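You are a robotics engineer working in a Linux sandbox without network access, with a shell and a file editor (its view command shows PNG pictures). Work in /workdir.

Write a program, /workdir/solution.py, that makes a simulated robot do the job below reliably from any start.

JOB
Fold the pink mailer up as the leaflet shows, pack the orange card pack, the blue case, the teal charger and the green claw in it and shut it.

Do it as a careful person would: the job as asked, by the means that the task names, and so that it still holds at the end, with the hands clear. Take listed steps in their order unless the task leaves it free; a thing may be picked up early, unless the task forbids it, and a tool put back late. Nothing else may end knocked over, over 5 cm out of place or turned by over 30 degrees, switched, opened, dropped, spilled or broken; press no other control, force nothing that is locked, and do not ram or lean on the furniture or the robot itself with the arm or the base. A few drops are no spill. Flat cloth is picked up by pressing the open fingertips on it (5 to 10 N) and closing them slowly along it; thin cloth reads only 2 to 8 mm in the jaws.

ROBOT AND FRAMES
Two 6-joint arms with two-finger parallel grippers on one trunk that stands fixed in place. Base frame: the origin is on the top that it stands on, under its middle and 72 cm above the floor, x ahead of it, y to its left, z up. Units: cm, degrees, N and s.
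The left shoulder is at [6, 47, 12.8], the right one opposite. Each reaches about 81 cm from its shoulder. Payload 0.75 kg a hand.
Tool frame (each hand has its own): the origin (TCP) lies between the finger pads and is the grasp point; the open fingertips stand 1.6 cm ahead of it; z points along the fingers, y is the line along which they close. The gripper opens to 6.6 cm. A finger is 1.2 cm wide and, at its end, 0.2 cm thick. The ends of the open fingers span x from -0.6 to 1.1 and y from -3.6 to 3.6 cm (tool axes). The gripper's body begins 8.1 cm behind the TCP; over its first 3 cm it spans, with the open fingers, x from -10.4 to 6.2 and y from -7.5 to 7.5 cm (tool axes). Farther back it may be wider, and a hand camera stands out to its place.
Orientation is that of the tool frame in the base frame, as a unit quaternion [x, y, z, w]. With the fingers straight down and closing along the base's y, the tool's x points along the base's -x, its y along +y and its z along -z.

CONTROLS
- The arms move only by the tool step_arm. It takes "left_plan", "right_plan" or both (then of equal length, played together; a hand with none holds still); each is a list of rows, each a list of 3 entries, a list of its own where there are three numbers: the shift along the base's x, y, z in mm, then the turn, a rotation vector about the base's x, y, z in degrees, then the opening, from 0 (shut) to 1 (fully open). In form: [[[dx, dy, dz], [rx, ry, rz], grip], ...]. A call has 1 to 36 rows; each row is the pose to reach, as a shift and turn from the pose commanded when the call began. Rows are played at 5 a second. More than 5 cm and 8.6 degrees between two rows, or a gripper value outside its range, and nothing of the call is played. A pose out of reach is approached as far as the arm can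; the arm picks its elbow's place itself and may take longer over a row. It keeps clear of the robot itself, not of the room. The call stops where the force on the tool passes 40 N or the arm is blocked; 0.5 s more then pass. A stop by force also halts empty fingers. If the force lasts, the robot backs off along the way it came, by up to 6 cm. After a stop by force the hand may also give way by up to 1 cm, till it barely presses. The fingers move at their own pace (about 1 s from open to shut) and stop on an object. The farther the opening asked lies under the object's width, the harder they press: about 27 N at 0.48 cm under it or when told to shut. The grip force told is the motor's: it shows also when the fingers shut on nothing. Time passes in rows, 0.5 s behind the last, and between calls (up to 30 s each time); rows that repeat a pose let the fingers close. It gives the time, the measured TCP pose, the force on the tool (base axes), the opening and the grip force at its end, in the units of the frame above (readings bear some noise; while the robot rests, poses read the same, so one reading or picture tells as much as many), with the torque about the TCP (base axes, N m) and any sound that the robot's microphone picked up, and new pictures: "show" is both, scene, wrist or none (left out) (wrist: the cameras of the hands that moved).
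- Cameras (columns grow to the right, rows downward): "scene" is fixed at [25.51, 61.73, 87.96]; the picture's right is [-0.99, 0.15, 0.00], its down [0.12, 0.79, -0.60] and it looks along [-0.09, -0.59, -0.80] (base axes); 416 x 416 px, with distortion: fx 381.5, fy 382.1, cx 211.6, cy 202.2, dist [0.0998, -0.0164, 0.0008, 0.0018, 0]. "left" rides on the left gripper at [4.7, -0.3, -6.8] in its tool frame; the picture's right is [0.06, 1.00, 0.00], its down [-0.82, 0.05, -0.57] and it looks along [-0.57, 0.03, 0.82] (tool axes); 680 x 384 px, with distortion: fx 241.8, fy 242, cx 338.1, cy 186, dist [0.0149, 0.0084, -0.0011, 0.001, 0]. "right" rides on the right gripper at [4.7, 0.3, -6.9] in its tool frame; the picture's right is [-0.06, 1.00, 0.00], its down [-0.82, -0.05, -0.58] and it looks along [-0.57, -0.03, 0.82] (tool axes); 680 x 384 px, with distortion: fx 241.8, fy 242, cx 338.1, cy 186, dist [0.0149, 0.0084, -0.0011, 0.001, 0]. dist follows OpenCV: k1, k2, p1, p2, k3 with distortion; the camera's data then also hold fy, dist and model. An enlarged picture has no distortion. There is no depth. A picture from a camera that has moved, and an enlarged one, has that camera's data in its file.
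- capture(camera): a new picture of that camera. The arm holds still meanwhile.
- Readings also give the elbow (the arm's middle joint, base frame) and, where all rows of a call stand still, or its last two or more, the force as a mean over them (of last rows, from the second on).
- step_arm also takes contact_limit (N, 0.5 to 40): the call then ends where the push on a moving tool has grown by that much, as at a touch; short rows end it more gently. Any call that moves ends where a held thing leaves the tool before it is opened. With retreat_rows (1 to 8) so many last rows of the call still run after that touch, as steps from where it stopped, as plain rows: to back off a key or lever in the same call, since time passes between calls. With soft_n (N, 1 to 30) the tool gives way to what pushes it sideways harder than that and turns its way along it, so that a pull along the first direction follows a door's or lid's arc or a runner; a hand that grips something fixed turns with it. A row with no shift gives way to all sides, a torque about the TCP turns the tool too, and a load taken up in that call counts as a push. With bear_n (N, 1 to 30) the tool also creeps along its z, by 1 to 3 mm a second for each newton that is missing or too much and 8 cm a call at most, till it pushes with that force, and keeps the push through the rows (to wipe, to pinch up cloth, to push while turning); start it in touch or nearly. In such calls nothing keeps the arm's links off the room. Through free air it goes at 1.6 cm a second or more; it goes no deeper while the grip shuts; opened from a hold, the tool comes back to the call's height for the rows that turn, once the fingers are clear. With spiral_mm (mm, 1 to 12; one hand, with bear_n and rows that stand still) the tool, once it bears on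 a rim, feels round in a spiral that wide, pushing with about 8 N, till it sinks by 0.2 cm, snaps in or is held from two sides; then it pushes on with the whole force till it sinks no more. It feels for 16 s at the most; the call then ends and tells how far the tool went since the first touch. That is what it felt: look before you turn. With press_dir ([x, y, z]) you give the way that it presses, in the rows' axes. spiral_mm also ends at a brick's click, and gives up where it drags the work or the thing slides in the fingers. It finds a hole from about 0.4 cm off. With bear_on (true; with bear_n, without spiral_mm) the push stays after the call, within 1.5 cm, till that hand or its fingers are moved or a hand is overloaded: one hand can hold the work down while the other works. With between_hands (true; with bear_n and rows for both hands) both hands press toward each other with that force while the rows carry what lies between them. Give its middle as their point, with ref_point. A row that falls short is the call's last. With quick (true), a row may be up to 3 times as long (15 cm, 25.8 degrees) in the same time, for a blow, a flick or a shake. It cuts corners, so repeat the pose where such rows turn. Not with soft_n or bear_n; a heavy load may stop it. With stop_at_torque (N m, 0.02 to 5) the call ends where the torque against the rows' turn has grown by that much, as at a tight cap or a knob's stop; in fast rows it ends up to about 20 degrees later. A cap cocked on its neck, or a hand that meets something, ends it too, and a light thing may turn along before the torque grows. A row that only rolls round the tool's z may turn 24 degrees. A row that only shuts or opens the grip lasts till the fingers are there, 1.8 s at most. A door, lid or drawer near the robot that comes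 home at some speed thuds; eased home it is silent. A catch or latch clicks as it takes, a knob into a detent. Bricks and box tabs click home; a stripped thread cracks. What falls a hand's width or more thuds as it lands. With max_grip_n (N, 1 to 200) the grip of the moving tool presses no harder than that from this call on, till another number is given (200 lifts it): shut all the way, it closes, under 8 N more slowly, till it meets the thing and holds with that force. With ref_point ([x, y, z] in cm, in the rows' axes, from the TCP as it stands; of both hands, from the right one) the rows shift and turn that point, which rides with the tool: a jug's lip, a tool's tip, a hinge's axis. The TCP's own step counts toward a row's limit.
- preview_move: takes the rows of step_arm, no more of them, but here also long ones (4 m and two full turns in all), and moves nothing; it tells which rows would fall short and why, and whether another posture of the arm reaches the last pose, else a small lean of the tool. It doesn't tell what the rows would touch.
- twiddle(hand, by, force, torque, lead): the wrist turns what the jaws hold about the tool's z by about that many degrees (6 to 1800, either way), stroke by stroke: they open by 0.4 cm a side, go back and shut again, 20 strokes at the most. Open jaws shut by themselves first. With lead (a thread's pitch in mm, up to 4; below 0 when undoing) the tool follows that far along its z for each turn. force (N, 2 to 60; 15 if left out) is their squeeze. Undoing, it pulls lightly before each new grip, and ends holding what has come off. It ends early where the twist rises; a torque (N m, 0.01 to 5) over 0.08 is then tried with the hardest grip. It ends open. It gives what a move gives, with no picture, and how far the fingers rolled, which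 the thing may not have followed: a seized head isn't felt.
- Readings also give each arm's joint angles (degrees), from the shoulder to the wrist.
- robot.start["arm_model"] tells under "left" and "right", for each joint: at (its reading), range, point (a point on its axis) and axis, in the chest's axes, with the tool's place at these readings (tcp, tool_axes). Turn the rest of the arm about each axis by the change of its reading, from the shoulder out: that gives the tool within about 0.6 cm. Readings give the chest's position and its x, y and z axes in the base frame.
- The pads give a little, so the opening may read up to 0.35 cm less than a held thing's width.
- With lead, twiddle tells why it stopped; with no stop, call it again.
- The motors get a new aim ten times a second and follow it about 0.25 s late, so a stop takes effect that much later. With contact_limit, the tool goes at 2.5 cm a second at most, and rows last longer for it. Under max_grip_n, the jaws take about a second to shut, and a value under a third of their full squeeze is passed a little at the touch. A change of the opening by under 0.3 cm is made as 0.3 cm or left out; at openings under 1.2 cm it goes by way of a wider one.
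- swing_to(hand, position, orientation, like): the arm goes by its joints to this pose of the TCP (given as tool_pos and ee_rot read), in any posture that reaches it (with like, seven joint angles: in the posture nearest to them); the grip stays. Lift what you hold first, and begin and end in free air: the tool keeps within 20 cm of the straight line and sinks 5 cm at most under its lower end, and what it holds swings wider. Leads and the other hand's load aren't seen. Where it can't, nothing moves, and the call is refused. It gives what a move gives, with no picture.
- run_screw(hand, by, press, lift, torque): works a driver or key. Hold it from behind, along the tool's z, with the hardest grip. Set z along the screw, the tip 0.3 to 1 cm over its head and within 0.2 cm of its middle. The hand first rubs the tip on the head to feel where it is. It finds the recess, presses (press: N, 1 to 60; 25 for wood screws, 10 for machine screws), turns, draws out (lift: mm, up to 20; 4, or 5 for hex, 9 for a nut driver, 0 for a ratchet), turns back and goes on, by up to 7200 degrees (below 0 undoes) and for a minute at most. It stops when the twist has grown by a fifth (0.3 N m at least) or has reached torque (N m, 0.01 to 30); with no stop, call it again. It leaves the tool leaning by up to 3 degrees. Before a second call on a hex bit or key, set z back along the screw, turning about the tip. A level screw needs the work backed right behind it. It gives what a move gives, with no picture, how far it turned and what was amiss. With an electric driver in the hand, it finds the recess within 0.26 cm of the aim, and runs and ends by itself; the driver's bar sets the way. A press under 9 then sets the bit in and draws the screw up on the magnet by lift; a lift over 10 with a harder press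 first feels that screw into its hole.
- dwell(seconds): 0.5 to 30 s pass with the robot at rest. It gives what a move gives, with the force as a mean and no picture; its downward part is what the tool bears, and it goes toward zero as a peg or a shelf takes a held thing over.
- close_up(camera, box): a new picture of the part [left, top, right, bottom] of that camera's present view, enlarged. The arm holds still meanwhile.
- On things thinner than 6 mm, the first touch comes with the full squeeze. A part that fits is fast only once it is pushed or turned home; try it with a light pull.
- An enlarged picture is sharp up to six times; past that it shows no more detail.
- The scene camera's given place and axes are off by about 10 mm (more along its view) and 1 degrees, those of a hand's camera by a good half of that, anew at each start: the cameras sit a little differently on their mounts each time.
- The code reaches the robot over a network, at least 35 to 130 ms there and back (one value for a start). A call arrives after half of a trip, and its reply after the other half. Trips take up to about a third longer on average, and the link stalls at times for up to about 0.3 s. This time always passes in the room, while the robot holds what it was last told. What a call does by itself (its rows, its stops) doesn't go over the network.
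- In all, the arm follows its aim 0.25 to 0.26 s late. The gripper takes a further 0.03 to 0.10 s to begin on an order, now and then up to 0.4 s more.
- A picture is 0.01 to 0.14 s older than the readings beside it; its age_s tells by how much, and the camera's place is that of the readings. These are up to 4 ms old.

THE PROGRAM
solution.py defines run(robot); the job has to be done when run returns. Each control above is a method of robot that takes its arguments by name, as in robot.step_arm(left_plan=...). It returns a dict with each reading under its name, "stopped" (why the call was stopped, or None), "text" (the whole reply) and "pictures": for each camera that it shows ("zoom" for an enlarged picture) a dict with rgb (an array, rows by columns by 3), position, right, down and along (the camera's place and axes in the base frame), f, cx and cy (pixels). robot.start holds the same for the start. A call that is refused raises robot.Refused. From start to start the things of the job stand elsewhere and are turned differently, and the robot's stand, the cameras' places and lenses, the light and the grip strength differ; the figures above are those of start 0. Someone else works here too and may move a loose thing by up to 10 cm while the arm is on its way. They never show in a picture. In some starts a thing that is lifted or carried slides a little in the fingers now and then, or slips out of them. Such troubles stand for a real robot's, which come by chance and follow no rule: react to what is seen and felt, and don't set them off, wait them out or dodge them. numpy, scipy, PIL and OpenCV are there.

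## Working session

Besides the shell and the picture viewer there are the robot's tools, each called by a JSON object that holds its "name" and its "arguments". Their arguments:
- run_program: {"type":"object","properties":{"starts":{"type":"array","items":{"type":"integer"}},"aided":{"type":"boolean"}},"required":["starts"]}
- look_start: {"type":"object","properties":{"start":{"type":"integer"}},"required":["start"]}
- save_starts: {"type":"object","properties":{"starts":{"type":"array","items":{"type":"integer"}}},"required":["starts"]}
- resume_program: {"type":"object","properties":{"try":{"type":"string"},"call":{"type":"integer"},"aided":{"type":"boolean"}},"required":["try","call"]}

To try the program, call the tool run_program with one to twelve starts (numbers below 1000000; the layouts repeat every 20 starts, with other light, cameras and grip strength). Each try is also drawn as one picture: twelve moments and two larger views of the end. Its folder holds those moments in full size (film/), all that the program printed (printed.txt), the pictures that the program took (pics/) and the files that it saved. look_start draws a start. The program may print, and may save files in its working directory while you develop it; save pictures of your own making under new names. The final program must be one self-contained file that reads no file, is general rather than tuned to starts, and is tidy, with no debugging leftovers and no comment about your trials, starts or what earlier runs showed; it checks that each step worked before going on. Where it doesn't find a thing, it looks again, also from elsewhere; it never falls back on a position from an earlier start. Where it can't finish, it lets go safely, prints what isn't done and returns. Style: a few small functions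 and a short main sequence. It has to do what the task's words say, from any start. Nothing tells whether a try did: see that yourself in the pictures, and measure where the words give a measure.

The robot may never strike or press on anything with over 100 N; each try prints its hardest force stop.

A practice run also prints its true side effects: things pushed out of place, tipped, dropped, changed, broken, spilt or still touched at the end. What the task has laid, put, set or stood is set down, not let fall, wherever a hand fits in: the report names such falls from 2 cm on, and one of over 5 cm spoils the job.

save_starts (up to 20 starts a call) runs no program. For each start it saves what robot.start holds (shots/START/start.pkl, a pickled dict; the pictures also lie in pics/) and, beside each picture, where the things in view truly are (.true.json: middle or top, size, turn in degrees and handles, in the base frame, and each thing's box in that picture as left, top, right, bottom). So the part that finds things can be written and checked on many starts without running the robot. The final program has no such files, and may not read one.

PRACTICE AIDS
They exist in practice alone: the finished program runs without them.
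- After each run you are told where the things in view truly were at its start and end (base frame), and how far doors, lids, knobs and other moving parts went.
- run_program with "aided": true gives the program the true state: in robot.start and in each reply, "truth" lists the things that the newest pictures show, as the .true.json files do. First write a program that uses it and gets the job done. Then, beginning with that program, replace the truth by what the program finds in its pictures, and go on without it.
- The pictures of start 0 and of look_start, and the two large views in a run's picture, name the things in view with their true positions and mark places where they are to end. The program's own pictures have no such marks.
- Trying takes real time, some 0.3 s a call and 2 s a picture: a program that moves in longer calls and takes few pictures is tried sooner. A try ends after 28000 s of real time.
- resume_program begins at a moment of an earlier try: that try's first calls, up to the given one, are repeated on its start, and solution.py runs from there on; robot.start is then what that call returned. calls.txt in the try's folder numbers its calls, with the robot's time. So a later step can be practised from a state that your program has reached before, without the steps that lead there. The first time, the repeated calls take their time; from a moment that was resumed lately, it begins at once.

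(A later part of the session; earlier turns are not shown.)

```bash
cd /workdir && cat src/e_plan.py src/f_fold.py
```

```text
# ---------------------------------------------------------------- one hand holds, the other works

# In the mailer's frame: the paths that would do a work, the holds that would do for it (short paths
# as well), and the creases' angles that it goes through.
Work = namedtuple('Work', 'paths holds stages')
Plan = namedtuple('Plan', 'place worker path hold')
Drag = namedtuple('Drag', 'count strain hold balls')

PLACES = np.array([(x, y, yaw) for x in range(8, 41, 2) for y in range(-34, 35, 2) for yaw in range(-180, 180, 10)], float)
HOLD_FORCE, DRAG_FORCE = 12, 5


def place_of(box):
    return np.array([box['x'], box['y'], box['yaw']])


def at_place(place, pose):
    """A pose of the mailer's frame in the base frame, for one place of the mailer or many."""
    R = turn(place[..., 2:] * Z)
    return pose._replace(tip=R @ pose.tip + place * [1, 1, 0], R=R @ pose.R, force=R @ pose.force)


def on_box(cell, path):
    return [at_place(place_of(cell.box), pose) for pose in path]


def shaped(box, changes=()):
    """The mailer in its own frame, with some creases at other angles."""
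    return {**box, 'x': 0, 'y': 0, 'yaw': 0, **dict(changes)}


def raised(*shapes):
    """Balls for the card that is off the table."""
    card = np.unique(np.vstack([box_balls(shape) for shape in shapes]).round(1), axis=0)
    return np.vstack([card[card[:, 2] > .6], [0, 0, -9, 0]])


def presses(*spots):
    """Holds with the shut fingers on card that lies on the table."""
    holds = []
    for (x, y), tilt, bearing, roll in product(spots, (10, 28, 44), range(0, 360, 30), (0, 90, -90)):
        tip, R = np.array([x, y, CARD + (.2 if roll else .6) * sin(tilt)]), pointing(bearing, tilt, roll)
        holds.append([Pose(tip + 3 * Z, R, 0), Pose(tip + .6 * Z, R, 0), Pose(tip, R, 0, step=SLOW), Pose(tip, R, 0, -HOLD_FORCE * Z)])
    return holds


def pinch(shape, name, spot, slant, flip):
    """A hold on a panel at a spot of the blank. At slant 0 the hand comes over the edge that faces the crease."""
    R, shift = frame_of(shape, name)
    y, z = flip * Z, -turn(slant * Z) @ PANELS[name].outward
    tip, R = R @ [*spot, CARD / 2] + shift, R @ np.transpose([np.cross(y, z), y, z])
    return [Pose(tip - 5 * R[:, 2], R, 4), Pose(tip, R, 4), Pose(tip, R, 0), Pose(tip, R, 0), Pose(tip, R, 0)]


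def clear_places(cell, places, shapes):
    """How much room the mailer has at each place, from the things around it and from falling off the table."""
    def at_places(points):
        return (points * [1, 1, 0]) @ turn(places[:, 2:] * Z).swapaxes(1, 2) + places[:, None] * [1, 1, 0]

    def room(points, things):
        grid = table_grid((-40, -80), (80, 80), 1.)
        chart = distance(as_balls(grid.reshape(-1, 3), 0), things[things[:, 2] < 4] * [1, 1, 0, 1]).reshape(grid.shape[:2])
        return sample(chart, (at_places(points) - grid[0, 0])[..., :2]).min(1)

    outline = np.unique(np.vstack([placed(frames(shape), EDGE, EDGE_PANEL)[::5].round(1) for shape in shapes]), axis=0)
    standing = np.vstack([outline[(outline[:, 2] > .6) & (outline[:, 2] < 9)], 0 * Z])     # flat card passes under the robot's feet
    return np.min([room(outline, cell.furniture[len(POLE):]) + .5, room(standing, np.vstack([POLE, *BASES.values()])) + 1,
                   cell.inland(at_places(np.c_[PANELS['floor'].outline, np.zeros(4)])).min(1) + 4], 0)


def awkwardness(q):
    return np.maximum(0, 1 - leeway(q) / 25) ** 2 + np.maximum(0, abs(q[..., 3]) - 1.4) ** 2 + 2 * np.maximum(0, abs(q[..., 2] - 1.7) - .6)


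def strain(cell, hand, poses, places):
    """For each place of the mailer, how awkward the poses are for this arm; infinite where it cannot take them."""
    cost, left, before = np.zeros(len(places)), np.arange(len(places)), None
    for pose in poses:
        there = at_place(places[left], pose)
        q = joints_for(hand, there.tip, there.R)
        fine = (leeway(q) > 2) & ((pose.force[2] > -1.9 or pose.tip[2] > 3) | (cell.inland(there.tip) > 3.5))
        if before is not None:
            fine &= abs(q - before).max(1) < 2
        cost[left] = np.where(fine, np.maximum(cost[left], awkwardness(q)), np.inf)
        left, before = left[fine], q[fine]
    return cost


def ends(path):
    return [path[0], path[-1]]


def swept(path):
    return np.array([hand_balls(*pose[:3]) for pose in path])


def arms_fit(cell, plan, card):
    """Whether both arms keep off the room, each other and (behind the hands) the mailer."""
    card = np.c_[card[:, :3] @ turn(plan.place[2] * Z).T + plan.place * [1, 1, 0], card[:, 3]]
    found = []
    for hand, poses in (plan.worker, plan.path[::2] + plan.path[-1:]), (OTHER[plan.worker], ends(plan.hold)):
        poses = [at_place(plan.place, pose) for pose in poses]
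        q = joints_for(hand, np.array([p.tip for p in poses]), np.array([p.R for p in poses]))
        balls = arm_balls(hand, q, max(p.gap for p in poses))
        if (distance(balls[:, 8:], np.vstack([cell.furniture, BASES[OTHER[hand]]])).min() < 1 or distance(balls[:, :8], cell.furniture).min() < .3
                or distance(balls[:, :19], BASES[hand]).min() < 1 or distance(balls[:, 19:], card).min() < 1):
            return False
        found.append(balls.reshape(-1, 4))
    return distance(*found).min() > 1


def choose(cell, work, reluctance):
    """Where the mailer should lie for this work, and which hand takes which path and hold."""
    shapes = [shaped(cell.box)] + [shaped(cell.box, stage) for stage in work.stages]
    card, still = raised(*shapes), box_balls(shapes[0])
    still = still[np.ptp([box_balls(shape) for shape in shapes], axis=0).max(1) < .01]
    holds = [hold for hold in work.holds
             if (distance(swept(hold[-1:])[:, 8:], raised(shapes[-1])) if hold[0].gap else distance(swept(hold[-1:]), card)).min() > .5]
    now = place_of(cell.box)
    places = np.vstack([now, PLACES + [0, 0, now[2]]])
    room = clear_places(cell, places, shapes)
    room[0] += 1.2
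    places, room = places[room > 2], room[room > 2]
    way = np.linalg.norm((places - now) * [1, 1, .3], axis=1)
    effort = reluctance * (way > 0) + (.3 * (places[:, 2] != now[2]) + .025 * way) * (.2 if has_handle(cell.box) else 1) + .1 * np.maximum(0, 4 - room)
    scrape = [np.maximum(0, .5 - distance(swept(path)[:, 8:], still).min()) for path in work.paths]
    apart = [distance(swept([hold[-1] for hold in holds]), np.vstack(swept(path))).min(1) for path in work.paths]
    options = []
    for worker in HANDS:
        costs = np.array([effort + strain(cell, worker, path, places) + cost for path, cost in zip(work.paths, scrape)])
        best = np.argsort(costs.min(0))[:900]
        holding = np.array([strain(cell, OTHER[worker], ends(hold), places[best]) + .04 * hold[-1].force @ (-Z - hold[-1].R[:, 2]) for hold in holds])
        for path, cost, gaps in zip(work.paths, costs[:, best], apart):
            total = cost + holding + np.where(gaps > 1, .1 * np.maximum(0, 4 - gaps), np.inf)[:, None]
            options += [(total[h, p], Plan(places[best[p]], worker, path, holds[h]))
                        for p, h in enumerate(total.argmin(0)) if np.isfinite(total[h, p])]
    for cost, plan in sorted(options, key=lambda option: option[0])[:500]:
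        if arms_fit(cell, plan, card):
            return plan
    raise Failed('no place on the table suits this step')


def has_handle(box):
    return box['front'] > 60


def slide_way(cell, start, goal):
    """Places of the mailer that lead from start to goal without bumping into anything."""
    random, ways = np.random.default_rng(0), []
    for spread in np.linspace(0, 1, 60):
        between = (start + goal) / 2 + spread * random.normal(0, [8, 8, 20 * (start[2] != goal[2])])
        share = np.linspace(0, 1, 13)[:, None]
        ways.append((1 - share) ** 2 * start + 2 * share * (1 - share) * between + share ** 2 * goal)
    room = clear_places(cell, np.vstack(ways), [shaped(cell.box)]).reshape(len(ways), -1)
    return ways[(np.minimum(room.min(1), 1.5) - np.linspace(0, .5, len(ways))).argmax()]


def drag(cell, hand, holds, way):
    """The hold with which this hand takes the mailer through most places of the way."""
    R = turn(way[:, 2:] * Z)
    tips = np.array([R @ hold[-1].tip for hold in holds]) + way * [1, 1, 0]
    q = joints_for(hand, tips, np.array([R @ hold[-1].R for hold in holds]))
    balls = arm_balls(hand, q, 0)
    local = np.concatenate([(balls[..., :3] - way[:, None] * [1, 1, 0]) @ R, balls[..., 3:]], -1)[:, :, 8:]
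    fine = ((leeway(q) > 8) & (abs(np.diff(q, axis=1, prepend=q[:, :1])).max(-1) < 1) & (cell.inland(tips) + tips[..., 2] > 4)
            & (distance(balls, cell.furniture).min(-1) > 1.5) & (distance(local, raised(shaped(cell.box))).min(-1) > .7))
    counts = fine.cumprod(1).sum(1)
    strains = (awkwardness(q) * fine.cumprod(1)).max(1) + [1 + hold[-1].R[2, 2] for hold in holds]
    best = (counts - strains).argmax()
    return Drag(counts[best], strains[best], holds[best], balls[best])


def best_drag(cell, goal):
    """The way and the holds for the next slide. Until the front wall gives a handle, it takes both hands to turn the blank."""
    now = place_of(cell.box)
    way, options = slide_way(cell, now, goal), []
    if has_handle(cell.box):
        groups = [holding_front(cell.box, (-3, 3), cell.box['front'])]
    else:
        groups = [presses(spot) for spot in [(x, 0) for x in range(-21, 22, 7)] + [(-5, 20), (5, 20)]]
        for left, right in product(*([drag(cell, hand, holds, way) for holds in groups] for hand in HANDS)):
            apart = [distance(a, b).min() > 2 for a, b in zip(left.balls, right.balls)]
            count, span = min(left.count, right.count, np.cumprod(apart).sum()), np.linalg.norm(left.hold[0].tip - right.hold[0].tip)
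            if count > 2 and span > 13 and abs(goal[2] - now[2]) > 3:
                options.append((count - left.strain - right.strain - 30 / span, way[:count], {LEFT: left.hold, RIGHT: right.hold}))
        way = slide_way(cell, now, np.r_[goal[:2], now[2]])
    options = options or [(one.count - one.strain - np.linalg.norm(one.hold[-1].tip) / 8, way[:one.count], {hand: one.hold})
                          for hand, holds in product(HANDS, groups) if (one := drag(cell, hand, holds, way)).count > 2]
    if not options:
        raise Failed('neither hand can slide the mailer')
    return max(options, key=lambda option: option[0])[1:]


def take_hold(cell, hand, hold):
    path = on_box(cell, hold)
    cell.travel(hand, path[0])
    cell.arms.follow(hand, path[1:])


def letting_go(hold):
    first, last = ends(hold)
    away = -6 * last.R[:, 2] if first.gap else first.tip - last.tip
    return [Pose(last.tip, last.R, last.gap), Pose(last.tip, last.R, first.gap), Pose(last.tip + away, last.R, first.gap)]


def slide(cell, goal):
    """Slide the mailer toward a place, as far as one hold allows."""
    way, holds = best_drag(cell, goal)
    cell.park(*HANDS)
    paths = {}
    for hand, hold in holds.items():
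        take_hold(cell, hand, hold)
        poses = [at_place(place, hold[-1]) for place in way]
        paths[hand] = [b._replace(force=b.force + b.force.any() * DRAG_FORCE * unit(b.tip - a.tip)) for a, b in zip(poses, poses[1:])]
    cell.arms.move(paths)
    cell.box.update(zip(('x', 'y', 'yaw'), way[-1]))
    cell.arms.move({hand: on_box(cell, letting_go(hold)) for hand, hold in holds.items()})
    look(cell)


def perform(cell, work):
    """Bring the mailer to a place that suits the work, hold it there and do the work."""
    for reluctance in .4, .8, 1.2, 2, 3, 5, 9, 9:
        plan = choose(cell, work, reluctance)
        if (plan.place == place_of(cell.box)).all():
            break
        slide(cell, plan.place)
    else:
        raise Failed('the mailer does not slide to where it is needed')
    holder = OTHER[plan.worker]
    release = on_box(cell, letting_go(plan.hold))
    cell.park(plan.worker)
    take_hold(cell, holder, plan.hold)
    path = on_box(cell, plan.path)
    cell.travel(plan.worker, path[0])
    stroke(cell, plan.worker, path[1:])
    cell.arms.follow(holder, release)
    look(cell)


def stroke(cell, hand, path):
    cell.arms.follow(hand, path)


# ---------------------------------------------------------------- the folds

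END = {name: float((panel.outline @ panel.outward[:2]).max()) for name, panel in PANELS.items()}
SETTING_TIME = 9        # seconds for which a crease is held; it then springs back to about 0.6 of that angle
CREASE_TORQUE = .9      # N cm for each cm of crease
SWINGS, ROLLS = (0, -20, 20), (0, -90, 90)


class Crease:
    """Polar coordinates round a panel's crease, at an offset along it. Angle 0 is the panel unfolded."""

    def __init__(self, shape, name, offset=0):
        panel = PANELS[name]
        R, shift = frame_of(shape, panel.parent)
        axis = abs(np.cross(panel.outward, Z))
        self.out, self.up = R @ panel.outward, R @ Z
        self.point = R @ (panel.crease + offset * axis) + shift
        self.length = END[name] - panel.crease @ panel.outward
        self.torque = CREASE_TORQUE * np.ptp(panel.outline @ axis[:2])
        self.edge = self.at(self.length, shape[name])

    def way(self, angle):
        return cos(angle) * self.out + sin(angle) * self.up

    def at(self, radius, angle):
        """A point on the outside of the panel."""
        return self.point + radius * self.way(angle) + CARD / 2 * self.way(angle - 90)

    def polar(self, point):
        out, up = (point - self.point) @ self.out, (point - self.point) @ self.up
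        return np.hypot(out, up), np.degrees(np.arctan2(up, out))

    def resistance(self, radius, angle):
        return self.torque / radius * self.way(angle + 90)

    def tool(self, angle, flip, swing=0):
        """Axes of a hand that comes from this angle; the finger `flip` is ahead of the other as the panel folds."""
        y, z = flip * self.way(angle + 90), -self.way(angle)
        return turn(swing * self.up) @ np.transpose([np.cross(y, z), y, z])


def finger(which, point, R, gap=OPEN, **how):
    """The pose that puts the end of one finger (1 or -1 along the tool's y) at the point."""
    return Pose(point - which * R[:, 1] * gap / 2, R, gap, **how)


def arc(*corners):
    """Small steps from one (radius, angle) to the next."""
    return [point for a, b in zip(corners, corners[1:]) for point in np.linspace(a, b, 2 + int(abs(a[1] - b[1]) / 14))[1:]]


def lift_edge(box, flap, root, offset, spots):
    """The lower finger butts the flat flap and lifts it by friction. It stays ajar, so the second time the finger goes under."""
    flat, paths = flat_box(0, 0, 0), []
    near, far = Crease(flat, flap, offset), Crease(flat, root, offset)
    for flip, swing in product(FLIPS, SWINGS):
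        path, out = [], near.out
        for crease, R, push, depth, top in (near, near.tool(PRY[0], flip), PRY[1], .15, PRY[2]), (far, near.tool(50, flip, swing), 0, .8, 58):
            corner = .6 * abs(R[:, 0] @ out) * out + .18 * abs(R[2, 1]) * Z
            edge, radius = near.edge + corner, crease.polar(near.edge)[0]
            path += [finger(-flip, edge + 1.6 * out + 3 * Z, R), finger(-flip, edge + .7 * out + .6 * Z, R)]
            path += [finger(-flip, edge + ahead * out, R, force=force, step=CREEP)
                     for ahead, force in ((.5, -2 * Z), (0, -2 * Z - 3 * out), (-depth, -2 * Z - max(push, 3) * out))]
            inside = radius - depth if push else .9 * radius - .6
            path += [finger(-flip, crease.at(r, a) + corner, R, force=crease.resistance(r, a) - push * crease.way(a))
                     for r, a in arc((radius - depth, 0), (inside, 100 / radius), (inside, top))]
            path += [finger(-flip, crease.at(radius + 2.5, top - 150 / radius), R)]
        paths.append(path)
    return Work(paths, presses(*spots), [{flap: 45}, {root: 30}, {root: 60}])


def entry(crease, edge, overlap, R):
    """Poses that bring the shut fingers in behind a free edge, and the radius and angle at which they end."""
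    radius, angle = crease.polar(edge)
    angle = max(angle - 200 / radius, 35 / radius)
    return [Pose(crease.at(radius + beyond, angle), R, 0) for beyond in (4, -overlap)], (radius - overlap, angle)


def fold_flap(box, flap, offset, spots, overfold):
    """Push a lifted flap over from behind."""
    crease, paths = Crease(shaped(box), flap, offset), []
    for roll, swing in product(ROLLS, (0, -25, 25, -50, 50)):
        def tool(angle):
            return pointing(bearing_of(-crease.out) + swing, np.interp(angle, [100, 130], [38, 25]) + abs(swing) / 5, roll)

        path, start = entry(crease, crease.edge, crease.length - 5, tool(0))
        path += [Pose(crease.at(r, a), tool(a), 0, crease.resistance(r, a)) for r, a in arc(start, (5, 128))]
        path += [Pose(crease.at(5, overfold), tool(overfold), 0, 6 * crease.resistance(5, overfold), CREEP, SETTING_TIME)]
        paths.append(path + [Pose(crease.at(r, a), tool(a), 0) for r, a in ((5, 120), (5.5, 85), (9, 55))])
    return Work(paths, presses(*spots), [{flap: angle} for angle in (45, 90, 120, overfold)])


def pulling_up(box, side, angle, leans):
    """Paths on which a hand takes a back ear and turns the back wall up by it."""
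    paths = []
    for lean, flip in product(leans, FLIPS):
        def grip(wall):
            shape = shaped(box, {'back': wall, 'back ear' + SIDE[side]: 90})
            return pinch(shape, 'back ear' + SIDE[side], (14 * side, 9.8), side * (angle - lean), flip)

        paths.append(grip(box['back']) + [grip(wall)[-1]._replace(step=SLOW) for wall in np.linspace(box['back'], angle, 6)[1:]])
    return paths


def raise_back(box):
    paths = []
    for path in pulling_up(box, 1, 80, (25, 40, 55)) + pulling_up(box, -1, 80, (25, 40, 55)):
        half = path[-3]
        paths.append(path + [path[-1]._replace(pause=SETTING_TIME), half, half._replace(gap=4), Pose(half.tip - 6 * half.R[:, 2], half.R, 4)])
    return Work(paths, presses((-6, -1), (6, -1), (-14, 0), (14, 0)), [{'back': angle} for angle in range(10, 81, 14)])


def bearing_down(path):
    return path + [path[-1]._replace(force=-HOLD_FORCE * Z)]


def holding_back(box, side):
    return [bearing_down(path) for path in pulling_up(box, side, 91, (15, 28, 40))]


def lean_lid(box, side):
    """Bend the lid back, out of the way of the side walls and the hands."""
    paths = []
    for x, swing, roll in product((0, 6 * side), (0, -30, 30, -55, 55), ROLLS):
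        crease, R = Crease(shaped(box, {'back': 91}), 'lid', x), pointing(90 + swing, 35 + abs(swing) / 4, roll)
        path = [Pose(crease.at(11, angle), R, 0) for angle in (25, 0, -20, -45)]
        paths.append(path + [path[-1]._replace(pause=4)] + path[-2::-1])
    return Work(paths, holding_back(box, -side), [{'back': 70}] + [{'back': 91, 'lid': angle} for angle in (0, -20, -45)])


def sweeps(crease, start, overfold, tilts):
    """Paths on which the shut fingers sweep a panel round its upright crease."""
    paths, radius = [], crease.length - 1.4
    for tilt, roll in product(tilts, ROLLS):
        def pose(r, angle, **how):
            R = pointing(bearing_of(-crease.way(np.clip(angle - 40, -25, 40))), tilt, roll)
            return Pose(crease.at(r, angle) + .3 * crease.way(angle - 90), R, 0, **how)

        path = [pose(radius + 4.5, start - 28), pose(radius, start - 28)]
        path += [pose(r, a, force=crease.resistance(r, a)) for r, a in arc((radius, start - 28), (radius, overfold - 12))]
        path += [pose(radius, overfold, force=6 * crease.way(overfold + 90), step=SLOW, pause=SETTING_TIME)]
        paths.append(path + [pose(radius, 115), pose(radius, 80), pose(radius + 3, 45)])
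    return paths


def holding_front(box, offsets, angle):
    """Holds on the front wall that bring it to this angle."""
    return [pinch(shaped(box), 'front', (x, -10.3), slant, flip) + pinch(shaped(box, {'front': angle}), 'front', (x, -10.3), slant, flip)[-1:]
            for x, slant, flip in product(offsets, (0, -20, 20, -40, 40), FLIPS)]


def fold_front_ear(box, side, overfold):
    name = 'front ear' + SIDE[side]
    crease = Crease(shaped(box, {'front': 89}), name, -9.6)
    return Work(sweeps(crease, box[name], overfold, (25, 42)), [bearing_down(hold) for hold in holding_front(box, [-7.5 * side], 89)],
                [{name: angle} for angle in (45, 90, 120, overfold)])


def roll_side(box, side):
    """The leading finger stands the side up and rolls its inner wall over the ears while the other comes to lie
    outside the outer wall; then the two press the tabs home."""
    outer, top, inner = (name + SIDE[side] for name in ('outer', 'top', 'inner'))
    shape, paths, bend = shaped(box), [], box[top] + box[inner]
    foot, head = Crease(shape, outer, -1), Crease(shaped(box, {outer: 91}), top, -1)
    for flip, lean in product(FLIPS, (0, 12, 24)):
        def pose(angle):
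            slant = np.interp(angle, [90, 140], [-38, 0])
            point = head.at(4.3, angle) + head.length * head.way(min(angle, 90))
            gap = ((point - head.point) @ head.up + CARD) / cos(slant) if angle > 85 else OPEN * (angle - bend) / max(85 - bend, 1)
            return finger(flip, point, turn(-side * lean * head.up) @ head.tool(slant, flip), min(gap, OPEN),
                          force=head.resistance(5, angle) * (angle < 150), step=SLOW)

        path, start = entry(foot, Crease(shape, inner, -1).edge, 1.7, pose(0).R)
        path += [Pose(foot.at(r, a), pose(0).R, 0) for r, a in arc(start, foot.polar(head.at(5, bend)))]
        path += [pose(angle) for angle in np.r_[np.arange(bend + 10, 175, 10), 180]]
        last = path[-1]
        path += [last._replace(gap=.4)] * 4 + [last._replace(gap=2.5), Pose(last.tip - 8 * last.R[:, 2], last.R, 2.5)]
        paths.append(path)
    stages = [{outer: 60}, {outer: 90}, {outer: 90, top: 50}] + [{outer: 90, top: 90, inner: angle} for angle in (0, 45, 90)]
    if box['inner' + SIDE[-side]] > 80:
        return Work(paths, presses((-3 * side, 0), (-5.5 * side, 0)), stages)
    return Work(paths, holding_back(box, -side), [{**stage, 'back': 91} for stage in stages])
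```

```bash
cd /workdir && cat dev.py steps.py e4.py simrun.py; wc -l simlib.py; ls sim; cat lib.py sh.py build.py pl.py t1.py
```

```text
# ======== development harness (not in the final program)
import pickle, base64, sys, time, traceback
np.set_printoptions(precision=2, suppress=True, linewidth=200)
class Spy:
    def __init__(s, robot, n=0):
        s.r=robot; s.start=robot.start; s.Refused=robot.Refused; s.log=[]; s.n=n; s.tag=''; s.cell=None; s.marks={}
        s.truth={t['name']:t for t in robot.start.get('truth',[])}
        s.log.append(s.strip('start',robot.start))
    def strip(s,name,r):
        e={k:v for k,v in r.items() if k!='pictures'}
        e.update(call=name,n=s.n,tag=s.tag,pictures={c:{k:v for k,v in p.items() if k!='rgb'} for c,p in (r.get('pictures') or {}).items()})
        if s.cell:
            e['aim']={h:tuple(s.cell.arms.aim[h]) for h in HANDS}; e['offset']=dict(s.cell.arms.offset); e['box']=dict(s.cell.box or {}); e['mounts']=dict(s.cell.mounts)
        return e
    def __getattr__(s,name):
        def call(**kw):
            r=getattr(s.r,name)(**kw); s.n+=1
            for t in r.get('truth',[]): s.truth[t['name']]=t
            s.log.append(s.strip(name,r)); return r
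        return call
TRUE={'front':'front wall','back':'back wall','lid':'lid','tuck':'tuck flap'}
for _n,_s in(('+','right'),('-','left')):
    TRUE.update({'outer'+_n:_s+' outer wall','top'+_n:_s+' wall top','inner'+_n:_s+' inner wall','front ear'+_n:_s+' front ear','back ear'+_n:_s+' back ear','wing'+_n:_s+' lid wing'})
def true_box(truth,box=None):
    m=truth['pink mailer']; b=dict(box or flat_box(0,0,0),x=m['centre'][0],y=m['centre'][1],yaw=m['yaw'])
    if box: b['yaw']+=180*round((box['yaw']-b['yaw'])/180)
    b.update({k:truth['pink mailer '+v]['now'] for k,v in TRUE.items() if 'pink mailer '+v in truth}); return b
def tag(cell,t): cell.robot.tag=t
def mark(cell,name):
    a={k:v for k,v in vars(cell.arms).items() if k not in('robot','reading')}; a['aim']={h:tuple(v) for h,v in a['aim'].items()}
    a['reading']={k:v for k,v in cell.arms.reading.items() if k not in('pictures','truth','text')}
    c={k:v for k,v in vars(cell).items() if k not in('robot','arms','scene')}
    cell.robot.marks[name]=pickle.dumps(dict(n=cell.robot.n,arms=a,cell=c,scene=cell.robot.scene_meta,truth=cell.robot.truth))
def run(robot):
    st=pickle.loads(base64.b64decode(STATE)) if STATE else None
    spy=Spy(robot,st['n'] if st else 0)
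    try:
        if st:
            cell=Cell.__new__(Cell); cell.arms=Arms.__new__(Arms); vars(cell).update(st['cell']); vars(cell.arms).update(st['arms'])
            cell.arms.aim={h:Posture(*v) for h,v in cell.arms.aim.items()}; cell.robot=cell.arms.robot=spy; spy.scene_meta=st['scene']
            cell.scene=View(dict(st['scene'],rgb=np.zeros((416,416,3))),'scene',cell.arms); spy.truth={**st['truth'],**spy.truth}
        else:
            spy.scene_meta=spy.log[0]['pictures']['scene']; cell=Cell(spy)
        spy.cell=cell
        main(cell)
    except Exception as e:
        print(' < '.join(f'{f.name}:{f.lineno}' for f in traceback.extract_tb(e.__traceback__)[::-1][:5]),repr(e)[:300])
    finally:
        pickle.dump(spy.log,open('log.pkl','wb')); pickle.dump(spy.marks,open('marks.pkl','wb'))
def true_board(truth):
    b=truth['small work board'];d=np.array(truth['teal charger']['centre'])-truth['orange card pack']['centre'];yaw=b['yaw']-90
    return b['centre'][0],b['centre'][1],yaw+(180 if d@turn(yaw*Z)[:,0]<0 else 0)
def aided_look(cell,*a,**k):
    def update():
        t=true_box(cell.robot.truth,cell.box)
        if not globals().get('SIM'): t['x']+=cell.gauge[1][0];t['y']+=cell.gauge[1][1]
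        cell.box=t
    update()
    if not globals().get('SIM'): cell.close_up(box_balls(cell.box)[:,:3]);update()
    for h in HANDS: watch(cell,h,place_of(cell.box)*[1,1,0]+3*Z)
    if not globals().get('SIM'):
        for h in HANDS: cell.picture(h)
    update()
def set_gauge(cell):
    t=true_box(cell.robot.truth,cell.box);cell.gauge=0,np.array([cell.box['x']-t['x'],cell.box['y']-t['y'],0])
def fine_stroke(every):
    def stroke(cell,hand,path):
        t=cell.robot.tag;tag(cell,cell.robot.op+' '+hand[0])
        for i in range(0,len(path),every): cell.arms.follow(hand,path[i:i+every])
        tag(cell,t)
    return stroke
def angles(cell):
    b=true_box(cell.robot.truth,cell.box)
    return ' '.join(f"{k}:{v:.0f}" for k,v in b.items() if abs(v)>1.5)
def do(cell,name,f,*a):
    cell.robot.op=name;perform(cell,f(cell.box,*a));mark(cell,name);print(cell.robot.n,name,'>',angles(cell))
_choose=choose
def choose(cell,work,r):
    t=time.time();p=_choose(cell,work,r)
    if globals().get('SIM'): print('   plan',p.place,p.worker,[i for i,q in enumerate(work.paths) if q is p.path],'hold',p.hold[-1].tip[:2],p.hold[-1].R[:,2],'%.1fs'%(time.time()-t))
    return p
def peek(cell,*names):
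    if globals().get('SIM'): return
    i=[list(PANELS).index(n) for n in names];k=np.isin(FACE_PANEL,i)
    return cell.close_up(placed(frames(cell.box),FACE[k],FACE_PANEL[k]))
def begin(cell):
    if globals().get('SIM'):
        cell.box=true_box(cell.robot.truth);cell.set_board(*true_board(cell.robot.truth));cell.park(RIGHT,LEFT)
    elif not hasattr(cell,'gauge'):
        set_gauge(cell);cell.set_board(*true_board(cell.robot.truth))
PRY=72,7,48
STEPS=[('lf',lambda b:lift_edge(b,'front','front',2.5,[(2.5,-1),(2.5,2)]),dict(front=25)),('F',lambda b:fold_flap(b,'front',2.5,[(2.5,2),(-3,2),(7,2)],150),dict(front=88))]
for s,n in (1,'+'),(-1,'-'):
    STEPS+=[('lb'+n,lambda b,n=n,s=s:lift_edge(b,'back ear'+n,'back ear'+n,9.2,[(-3*s,9.2),(2*s,9.2)]),{'back ear'+n:25}),
            ('be'+n,lambda b,n=n,s=s:fold_flap(b,'back ear'+n,9.2,[(-3*s,9.2),(-5*s,1),(-5*s,17)],150),{'back ear'+n:88})]
STEPS+=[('B',raise_back,dict(back=45))]
for s,n in (1,'+'),(-1,'-'): STEPS+=[('fe'+n,lambda b,s=s:fold_front_ear(b,s,147),{'front ear'+n:88})]
STEPS+=[('lean',lambda b:lean_lid(b,1),dict(back=50,lid=-20))]
for s,n in (1,'+'),(-1,'-'):
    STEPS+=[('l'+n,lambda b,n=n,s=s:lift_edge(b,'inner'+n,'outer'+n,0,[(0,0),(-4*s,0)]),{'outer'+n:22,'top'+n:17}),('R'+n,lambda b,s=s:roll_side(b,s),{'outer'+n:90,'top'+n:90,'inner'+n:90,'back':86})]
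look=aided_look;stroke=fine_stroke(4)
def main(cell):
    begin(cell)
    for name,f,res in STEPS: do(cell,name,f)
"""python3 simrun.py exp.py start"""
exec(open('/workdir/lib.py').read());exec(open('/workdir/simlib.py').read())
STATE='';SIM=True;exec(open('/workdir/steps.py').read())
exec(compile(open(sys.argv[1]).read(),sys.argv[1],'exec'))
sim=Sim(int(sys.argv[2]),globals().get('BOX'));os.chdir('/workdir/sim');t=time.time();run(sim);print('sim %.0f s in %.0f s'%(sim.d.time,time.time()-t))
if sim.film: tile([sim.film[int(i)] for i in np.unique(np.linspace(0,len(sim.film)-1,globals().get('FRAMES',15)).round())],5)
111 simlib.py
log.pkl
marks.pkl
"""offline access to the program's functions and to runs"""
import build,glob,json
_src=build.src+open('/workdir/dev.py').read();open('/tmp/_lib_src.py','w').write(_src)
exec(compile(_src,'/tmp/_lib_src.py','exec'))
from build import rundir
def loadlog(a): return pickle.load(open(rundir(a)+'/log.pkl','rb'))
def loadviews(a,only=None):
    d=rundir(a);arms=Arms.__new__(Arms);out=[]
    L=loadlog(a);files=sorted(f for f in glob.glob(d+'/pics/*.png') if '/000_' not in f);k=0;truth={}
    for e in L:
        if 'left_tool_pos' in e: arms.reading=e
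        for t in e.get('truth',[]): truth[t['name']]=t
        if e['call']=='start': continue
        for c,p in e['pictures'].items():
            f=files[k];k+=1;assert f.endswith(c+'.png'),(f,c)
            if only is not None and e['n'] not in only: continue
            v=View(dict(p,rgb=cv2.imread(f)[...,::-1]),'scene' if c=='zoom' else c,arms);v.e=e;v.file=f;v.truth=dict(truth);v.reading=arms.reading
            v.place=v.true_place(e['mounts'][v.camera],e['offset'].get(v.camera));out.append(v)
    return out
def overlay(v,box,scale=1,gain=1):
    im=np.clip(v.rgb[...,::-1]*gain,0,255).astype('u1');im=cv2.resize(im,None,fx=scale,fy=scale,interpolation=cv2.INTER_AREA if scale<1 else cv2.INTER_CUBIC)
    if box:
        for p in edges_in(v,frames(box),v.place)[2]: im[int((p[1]+.5)*scale),int((p[0]+.5)*scale)]=(0,255,0)
    return im
def tile(ims,cols,out='/workdir/v/a.png'):
    h=max(i.shape[0] for i in ims);rows=[np.hstack([np.pad(i,((0,h-i.shape[0]),(0,2),(0,0))) for i in ims[k:k+cols]]) for k in range(0,len(ims),cols)]
    w=max(r.shape[1] for r in rows);cv2.imwrite(out,np.vstack([np.pad(r,((0,2),(0,w-r.shape[1]),(0,0))) for r in rows]))
"""python3 sh.py run what [from [to]]: l,r hands (true tip in box frame), t truth"""
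exec(open('/workdir/lib.py').read())
def f(v,n=1): return ' '.join(f'%.{n}f'%x for x in v)
def short(n): return ''.join(w[0] for w in n.split())+(n[-1] if n[-1] in '+-' else n[1])
what=sys.argv[2];lo=int(sys.argv[3]) if len(sys.argv)>3 else 0;hi=int(sys.argv[4]) if len(sys.argv)>4 else 9999;truth={}
for e in (loadlog(sys.argv[1]) if sys.argv[1]!='s' else pickle.load(open('/workdir/sim/log.pkl','rb'))):
    now={t['name']:t for t in e.get('truth',[])};truth.update(now)
    if 'left_tool_pos' not in e or 'aim' not in e or not lo<=e['n']<=hi or (not e['tag'] and not e['stopped'] and 'a' not in what): continue
    b=true_box(truth,e['box']) if 'pink mailer' in truth and 'e' not in what else e['box'];Rb=turn(b['yaw']*Z);c=np.array([b['x'],b['y'],0]);o=''
    A=Arms.__new__(Arms);A.reading=e;A.offset=e['offset']
    for h in HANDS:
        if h[0] in what:
            p=A.pose(h);a=tip_of(h,e['aim'][h][0])[0]
            o+=f"|{h[0]} {f((p.tip-c)@Rb,2 if '2' in what else 1)} e {f((p.tip-a)@Rb,2 if '2' in what else 1)} F {f(np.array(e[h+'_wrist_force'])@Rb,0)} g{p.gap:.1f}"
    if 't' in what:
        o+=' '+' '.join(f"{short(k)}{b[k]:.0f}" for k,v in TRUE.items() if 'pink mailer '+v in now and abs(b[k])>1.5)+f" M{f([b['x'],b['y']])} {b['yaw']:.0f}"+(f" tilt{truth['pink mailer']['tilt']}" if truth['pink mailer']['tilt'] else '')
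    snd=[l for l in e.get('text','').split('\n') if 'click' in l or 'sound' in l or 'thud' in l]
    print(e['n'],e['tag'],(e['stopped'] or '')[:70],o,*snd)
"""python3 build.py [exp.py [run.start mark]]  -> solution.py (no args: final program)"""
import sys,glob,pickle,base64
src=''.join(open(f).read() for f in sorted(glob.glob('/workdir/src/*.py')))
def rundir(a):
    if a=='-': return sorted(glob.glob('/workdir/runs/*'))[-1]
    n,*s=a.split('.');return sorted(glob.glob(f'/workdir/runs/{int(n):03d}_*'+(f'start{s[0]}' if s else '')))[0]
if __name__=='__main__':
    if len(sys.argv)>1:
        st=''
        if len(sys.argv)>2:
            d=rundir(sys.argv[2]);b=pickle.load(open(d+'/marks.pkl','rb'))[sys.argv[3]];st=base64.b64encode(b).decode();print(d,'call',pickle.loads(b)['n'])
        src+=open('dev.py').read()+open('steps.py').read()+f'\nSTATE={st!r}\n'+open(sys.argv[1]).read()
    open('solution.py','w').write(src);compile(src,'solution.py','exec')
"""planning only: python3 pl.py starts steps"""
exec(open('/workdir/lib.py').read())
PRY=72,8,48
def fake(start):
    T={t['name']:t for c in('scene','left','right') for t in json.load(open(f'/workdir/shots/{start%20}/pics/000_{c}.true.json'))['things']}
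    c=Cell.__new__(Cell);c.box=true_box(T);c.set_board(*true_board(T));c.T=T;return c
def why(cell,work):
    shapes=[shaped(cell.box)]+[shaped(cell.box,s) for s in work.stages];card=raised(*shapes)
    holds=[h for h in work.holds if distance(swept(h[-1:])[0,0 if h[0].gap==0 else 8:],card).min()>.5]
    room=clear_places(cell,PLACES,shapes);P=PLACES[room>2];print('holds',len(holds),'of',len(work.holds),'places',len(P))
    for w in HANDS:
        for i,p in enumerate(work.paths):
            c=strain(cell,w,p,P);ap=distance(swept([h[-1] for h in holds]),np.vstack(swept(p))).min(1)
            print(w,i,np.isfinite(c).sum(),c.min().round(2),P[c.argmin()],'apart',(ap>1).sum())
def why(cell,work):
    shapes=[shaped(cell.box)]+[shaped(cell.box,s) for s in work.stages];card=raised(*shapes)
    holds=[h for h in work.holds if distance(swept(h[-1:])[0,0 if h[0].gap==0 else 8:],card).min()>.5]
    room=clear_places(cell,PLACES,shapes);P=PLACES[room>2];print('holds',len(holds),'of',len(work.holds))
    Ys=range(-180,180,20);row=lambda n,m:print('%-8s'%n,*['%4d'%(m&(P[:,2]==y)).sum() for y in Ys]);print(' '*8,*['%4d'%y for y in Ys]);row('places',P[:,0]>0)
    for w in HANDS:
        c=np.isfinite(np.min([strain(cell,w,p,P) for p in work.paths],0));h=np.isfinite(np.min([strain(cell,OTHER[w],p[::3],P) for p in holds],0));row(w,c);row(' hold',h);row(' both',c&h)
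exec(open('pl.py').read());exec(open('steps.py').read())
for st in map(int,sys.argv[1:]):
    c=fake(st);o=f'{st}: {place_of(c.box).round()}'
    for name,f,res in STEPS:
        try: p=choose(c,f(c.box),.4)
        except Failed: o+=f' {name}:FAIL';c.box.update(res);continue
        o+=f' {name}:{p.worker[0]}{strain(c,p.worker,p.path,p.place[None])[0]:.1f}'+('' if (p.place==place_of(c.box)).all() else '[%d %d %d]'%tuple(p.place))
        c.box.update(res);c.box.update(zip(('x','y','yaw'),p.place))
    print(o)
```

```bash
cd /workdir && cat simlib.py
```

```text
"""my own MuJoCo model of the cell, with the robot's API (no pictures; truth in each reply)"""
import mujoco,os
def _v(a): return ' '.join('%.6g'%x for x in np.ravel(a))
CREASE={'front':21,'back':21,'lid':19.4,'tuck':18.4,'outer':13.3,'top':12.8,'inner':12.8,'front ear':5.8,'back ear':5.8,'wing':12}
SIZES={'orange card pack':(8.5,5.2,2),'blue case':(10.5,3.9,2),'green claw':(8,3.7,3.5),'teal charger':(3.4,4.2,2.2)}
class Sim:
    class Refused(Exception): pass
    DEAD=6;TORQUE=.008;KEEP=.545;YIELD=np.radians(13);RANGE=(-100,178)
    def __init__(s,start,box=None):
        s.start=pickle.load(open(f'/workdir/shots/{start%20}/start.pkl','rb'))
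        T={t['name']:t for c in('scene','left','right') for t in json.load(open(f'/workdir/shots/{start%20}/pics/000_{c}.true.json'))['things']}
        box=box or true_box(T);meshes=[]
        def mesh(name,pts,extra): meshes.append(f'<mesh name="{name}" vertex="{_v(np.array(pts)/100)}"/>');return f'<geom name="{name}" type="mesh" mesh="{name}" {extra}/>'
        def cube(name,lo,hi,extra): lo,hi=np.minimum(lo,hi),np.maximum(lo,hi);return f'<geom name="{name}" type="box" pos="{_v((lo+hi)/200)}" size="{_v((hi-lo)/200)}" {extra}/>'
        def panel(n):
            p=PANELS[n];c='class="card"';o=p.outline
            if n=='floor':
                g='<freejoint name="floor"/>'+cube(n,(-9.92,-6.66,0),(9.92,6.66,.3),c)
                for sx in(1,-1):
                    g+=cube(f'floor.e{sx}',(sx*10.37,-6.66,0),(sx*10.84,6.66,.3),c)+''.join(cube(f'floor.{sx}{a}',(sx*9.92,a,0),(sx*10.37,b,.3),c) for a,b in((-6.66,-4.87),(-2.15,2.15),(4.87,6.66)))
            else:
                g=f'<joint name="{n}" pos="{_v(p.crease/100)}" axis="{_v(np.cross(p.outward,Z))}" range="{_v(s.RANGE)}" damping="{CREASE[n.strip("+-")]*.0002}" armature="2e-5"/>'
                if 'inner' in n:
                    sx=p.outward[0];o=o[abs(o[:,1])>5];g+=''.join(cube(f'{n}.tab{t}',(sx*23.7,t*2.5,.03),(sx*24.08,t*4.5,.27),c) for t in(1,-1))
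                g+=mesh(n,[(x,y,z) for x,y in o for z in(0,.3)],c)
            pos=f'pos="{box["x"]/100} {box["y"]/100} 0" euler="0 0 {box["yaw"]}"' if n=='floor' else ''
            return f'<body name="{n}" {pos}>{g}'+''.join(panel(k) for k,q in PANELS.items() if q.parent==n)+'</body>'
        def arm(h):
            x='';pos=SHOULDER[h];c=f'class="{h}"'
            for i in range(6):
                x+=f'<body pos="{_v(pos/100)}" gravcomp="1"><inertial pos="0 0 0" mass=".3" diaginertia="1e-3 1e-3 1e-3"/><joint name="{h}{i}" axis="{_v(AXES[i])}" damping="{STIFFNESS[i]*.08}" armature="{STIFFNESS[i]*5e-4}" frictionloss="{(LAG[i]+4*LAG_PER_LOAD[i])*STIFFNESS[i]}" solreffriction=".004 1" solimpfriction=".99 .99 .001"/>'
                if i in(1,2): x+=f'<geom name="{h} arm.{i}" type="capsule" fromto="0 0 0 {_v(LINKS[i]/100)}" size=".03" {c}/>'
                pos=LINKS[i]
            x+=f'<body pos="{_v(TIP/100)}" gravcomp="1">'+cube(h+' rail',(-2.2,-7.5,-11.5),(1.8,7.5,-9),c)+cube(h+' cam',(3.6,-1,-10.3),(5.9,1,-8),c)+cube(h+' block',(-10.7,-2.6,-15),(-2,2.6,-10.8),c)+cube(h+' motor',(-2.8,-3,-22),(2.3,3,-11),c)
            for t in(1,-1):
                pts=[(a,t*b,z) for z,xs,ys in((0,(-.6,.6),(0,.18)),(-5.6,(-2.8,2.2),(.45,2.4)),(-6.7,(-3.2,2.5),(.55,2.5)),(-8.8,(-2,1.6),(.6,2.5))) for a in xs for b in ys]
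                x+=f'<body gravcomp="1"><inertial pos="0 0 0" mass=".08" diaginertia="1e-4 1e-4 1e-4"/><joint name="{h}f{t}" type="slide" axis="0 {t} 0" range="0 .033" damping="200" armature="1"/>'+mesh(f'{h} finger{"AB"[t<0]}',pts,c)+'</body>'
            return x+'</body>'*7
        things=''.join(f'<body name="{n}" pos="{_v(np.array(T[n]["centre"])/100)}" euler="0 0 {T[n]["yaw"]}"><freejoint/><geom name="{n}" type="box" size="{_v(np.array(z)/200)}" mass="{.2 if "board" in n else .04}" rgba="{c} 1"/></body>' for (n,z),c in zip({**SIZES,'small work board':(16,32,.6)}.items(),('1 .5 0','0 .3 1','0 .7 0','0 .7 .7','.3 .3 .35')))
        b=T['small work board'];Rb=turn((b['yaw']-90)*Z);cb=np.array(b['centre'])*[1,1,0]
        body=f'<geom name="table" type="box" size=".4 .8 .01" pos="{_v((cb+Rb@[-19+19*(start%20==19),-30,-1])/100)}" euler="0 0 {b["yaw"]-90}" rgba=".8 .8 .8 1"/><geom name="pole" type="cylinder" size=".048 .04" pos="0 0 .046"/><geom name="pole.2" type="cylinder" size=".016 .3" pos="0 0 .35" group="3"/>'+panel('floor')+arm(LEFT)+arm(RIGHT)+things
        act=''.join(f'<position joint="{h}{i}" kp="{STIFFNESS[i]}"/>' for h in HANDS for i in range(6))+''.join(f'<position joint="{h}f{t}" kp="11000" forcerange="-27 27"/>' for h in HANDS for t in(1,-1))
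        s.m=m=mujoco.MjModel.from_xml_string(f'''<mujoco><option timestep=".002" cone="elliptic" impratio="10" integrator="implicitfast"><flag multiccd="enable"/></option>
<default><geom friction=".4" solref=".005 1" solimp=".97 .995 .001"/><default class="card"><geom density="160" rgba=".9 .5 .6 1"/></default>
<default class="left"><geom friction="1" contype="2" conaffinity="5" rgba=".25 .25 .5 1" density="100"/></default><default class="right"><geom friction="1" contype="4" conaffinity="3" rgba=".25 .45 .25 1" density="100"/></default></default>
<asset>{"".join(meshes)}</asset><worldbody>{body}</worldbody><actuator>{act}</actuator><equality>{"".join(f'<joint joint1="{h}f1" joint2="{h}f-1" solref=".005 1"/>' for h in HANDS)}</equality></mujoco>''')
        s.d=d=mujoco.MjData(m);s.names=list(PANELS)[1:];J=[m.joint(n) for n in s.names];s.jid=[j.id for j in J];s.adr=[j.qposadr[0] for j in J]
        s.M=np.array([CREASE[n.strip('+-')] for n in s.names])*s.TORQUE;d.qpos[s.adr]=np.radians([box[n] for n in s.names]);s.rest=d.qpos[s.adr].copy();s.top=np.where(s.rest>.02,s.rest/.62+.09,0)
        s.qa={h:[m.joint(f'{h}{i}').qposadr[0] for i in range(6)] for h in HANDS};s.cmd={};s.grip={h:1 for h in HANDS};s.latched=set();s.film=[];s.touch={};s.shoot=None
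        for k,h in enumerate(HANDS):
            s.cmd[h]=np.array(s.start[h+'_tool_pos']),Rotation.from_quat(s.start[h+'_ee_rot']).as_matrix();d.qpos[s.qa[h]]=d.ctrl[6*k:6*k+6]=s.ik(h,*s.cmd[h])
            for t in(1,-1): d.joint(f'{h}f{t}').qpos=.033
        d.ctrl[12:]=.033;mujoco.mj_forward(m,d);s.start['truth']=s.truth()
    def ik(s,h,p,R):
        q=joints_for(h,p+R@TIP,R);pts,ax,_=chain(h,q);W=(8.8,pts[2],2),(5.9,pts[4],4),(8.8,(pts[4]+pts[5])/2,6)
        if leeway(q)<-4: s.touch['LIMIT '+h]=np.degrees(q).round()
        return q+SAG*sum(-w/100*np.cross(ax,at-pts)[:,2]*(np.arange(6)<j) for w,at,j in W)
    def creases(s):
        a=s.d.qpos[s.adr];s.top=np.maximum(s.top,abs(a));g=np.sign(a-s.rest);dead=np.radians(s.DEAD);q=a*g;r=s.rest*g;D=np.radians
        lim=lambda f:np.where(q>0,np.maximum(0,np.minimum(f*(q-D(5)),q-D(14))),q-dead)
        r=np.where(q>0,np.maximum(r,np.minimum(lim(.47),q-.53*s.top)),r);r+=np.maximum(0,lim(.62)-r)*.02/3;s.rest=r*g
        k=s.M/np.maximum(.53*s.top,s.YIELD);rest=s.rest.copy()
        for n in '+-':
            i=[s.names.index(w+n) for w in('outer','top','inner')]
            if n not in s.latched and abs(np.degrees(a[i].sum())-270)<3 and abs(np.degrees(a[i])-90).max()<12: s.latched.add(n);s.touch['click'+n]=0
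            if n in s.latched: rest[i]=np.pi/2;k[i]=3
        s.m.jnt_stiffness[s.jid]=k;s.m.qpos_spring[s.adr]=rest
    def advance(s,goal,T):
        m,d=s.m,s.d;a=d.ctrl[:12].copy();n=round(T/.02);f=np.zeros(6);hard=False
        for i in range(n):
            d.ctrl[:12]=a+(goal-a)*(i+1)/n
            want=np.repeat([s.grip[h]*.033 if s.grip[h]>0 else -.0024 for h in HANDS],2);d.ctrl[12:]+=np.clip(want-d.ctrl[12:],-.0007,.0007)
            s.creases();mujoco.mj_step(m,d,10)
            if i%3==0:
                tot={}
                for j in range(d.ncon):
                    g=sorted(m.geom(int(x)).name.split('.')[0] for x in d.contact[j].geom)
                    if any(x.startswith(('left','right','pole','leaflet')) for x in g) or ('small work board' in g and any(x in PANELS for x in g)):
                        mujoco.mj_contactForce(m,d,j,f);tot['/'.join(g)]=tot.get('/'.join(g),0)+f[0]
                for k,v in tot.items():
                    if v>.2: s.touch[k]=max(s.touch.get(k,0),round(v))
                    hard|=v>60
        if s.shoot and d.time>=s.shoot[0]: s.shoot[0]=d.time+s.shoot[1];s.film.append(s.render(*s.shoot[2:]))
        return hard
    def truth(s):
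        o=[]
        for n,b in [('pink mailer','floor')]+[(n,n) for n in [*SIZES,'small work board']]:
            b=s.d.body(b);R=b.xmat.reshape(3,3);o.append(dict(name=n,centre=list(b.xpos*100),yaw=np.degrees(np.arctan2(R[1,0],R[0,0])),tilt=round(np.degrees(np.arccos(min(1,R[2,2]))))))
        return o+[dict(name='pink mailer '+TRUE[n],now=np.degrees(s.d.qpos[a])) for n,a in zip(s.names,s.adr)]
    def reply(s,stopped=None):
        r=dict(stopped=stopped,clock=s.d.time,truth=s.truth(),text='sound '+' '.join(f'{k}:{v}' for k,v in s.touch.items()).replace('left ','L').replace('right ','R').replace('finger','f') if s.touch else '');s.touch={}
        for h in HANDS:
            pts,_,R=chain(h,s.d.qpos[s.qa[h]]);r.update({h+'_tool_pos':pts[5],h+'_ee_rot':Rotation.from_matrix(R).as_quat(),h+'_finger_gap':200*s.d.joint(h+'f1').qpos[0],h+'_wrist_force':0*Z})
        return r
    def step_arm(s,**kw):
        plans={h:kw[h+'_plan'] for h in HANDS if h+'_plan' in kw};base=dict(s.cmd);goal=s.d.ctrl[:12].copy()
        for rows in zip(*plans.values()):
            for h,(p,r,g) in zip(plans,rows):
                s.cmd[h]=base[h][0]+np.array(p)/10,turn(r)@base[h][1];k=HANDS.index(h);goal[6*k:6*k+6]=s.ik(h,*s.cmd[h]);s.grip[h]=g
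            if s.advance(goal,.2): return s.reply('force')
        s.advance(goal,.4);return s.reply()
    def swing_to(s,hand,position,orientation): return s.step_arm(**{hand+'_plan':[[10*(position-s.cmd[hand][0]),[0,0,0],1]]})
    def dwell(s,seconds): s.advance(s.d.ctrl[:12].copy(),seconds);return s.reply()
    def render(s,at,az,el,size,n=260):
        """view of the point `at` of the box frame"""
        b=s.d.body('floor');Rb=turn(s.truth()[0]['yaw']*Z);c=b.xpos*[1,1,0]+Rb@at/100;w=Rb@[cos(az)*cos(el),sin(az)*cos(el),sin(el)];u=unit(np.cross(Z,w));v=np.cross(u,w)
        t=np.linspace(-.5,.5,n)*size/100;rays=unit(-w+u*t[None,:,None]+v*t[:,None,None]).reshape(-1,3);g=np.zeros(n*n,'i4');dist=np.zeros(n*n);nr=np.zeros(n*n*3)
        mujoco.mj_multiRay(s.m,s.d,c+w,rays.ravel(),np.array([1,0,0,0,0,0],'u1'),1,-1,g,dist,nr,n*n,5)
        sh=.45+.55*abs(nr.reshape(-1,3)@unit(w+.6*Z+.5*u));im=(s.m.geom_rgba[g,2::-1]*sh[:,None]*255*(g>=0)[:,None]).reshape(n,n,3);g=s.m.geom_bodyid[g].reshape(n,n)
        im[1:,1:][(g[1:,1:]!=g[:-1,1:])|(g[1:,1:]!=g[1:,:-1])]*=.5;im=im.astype('u1');cv2.putText(im,'%.1f'%s.d.time,(2,12),0,.4,(0,255,255));return im
    def record(s,every,*view): s.shoot=[0,every,np.array(view[0],float),*view[1:]] if every else None
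```

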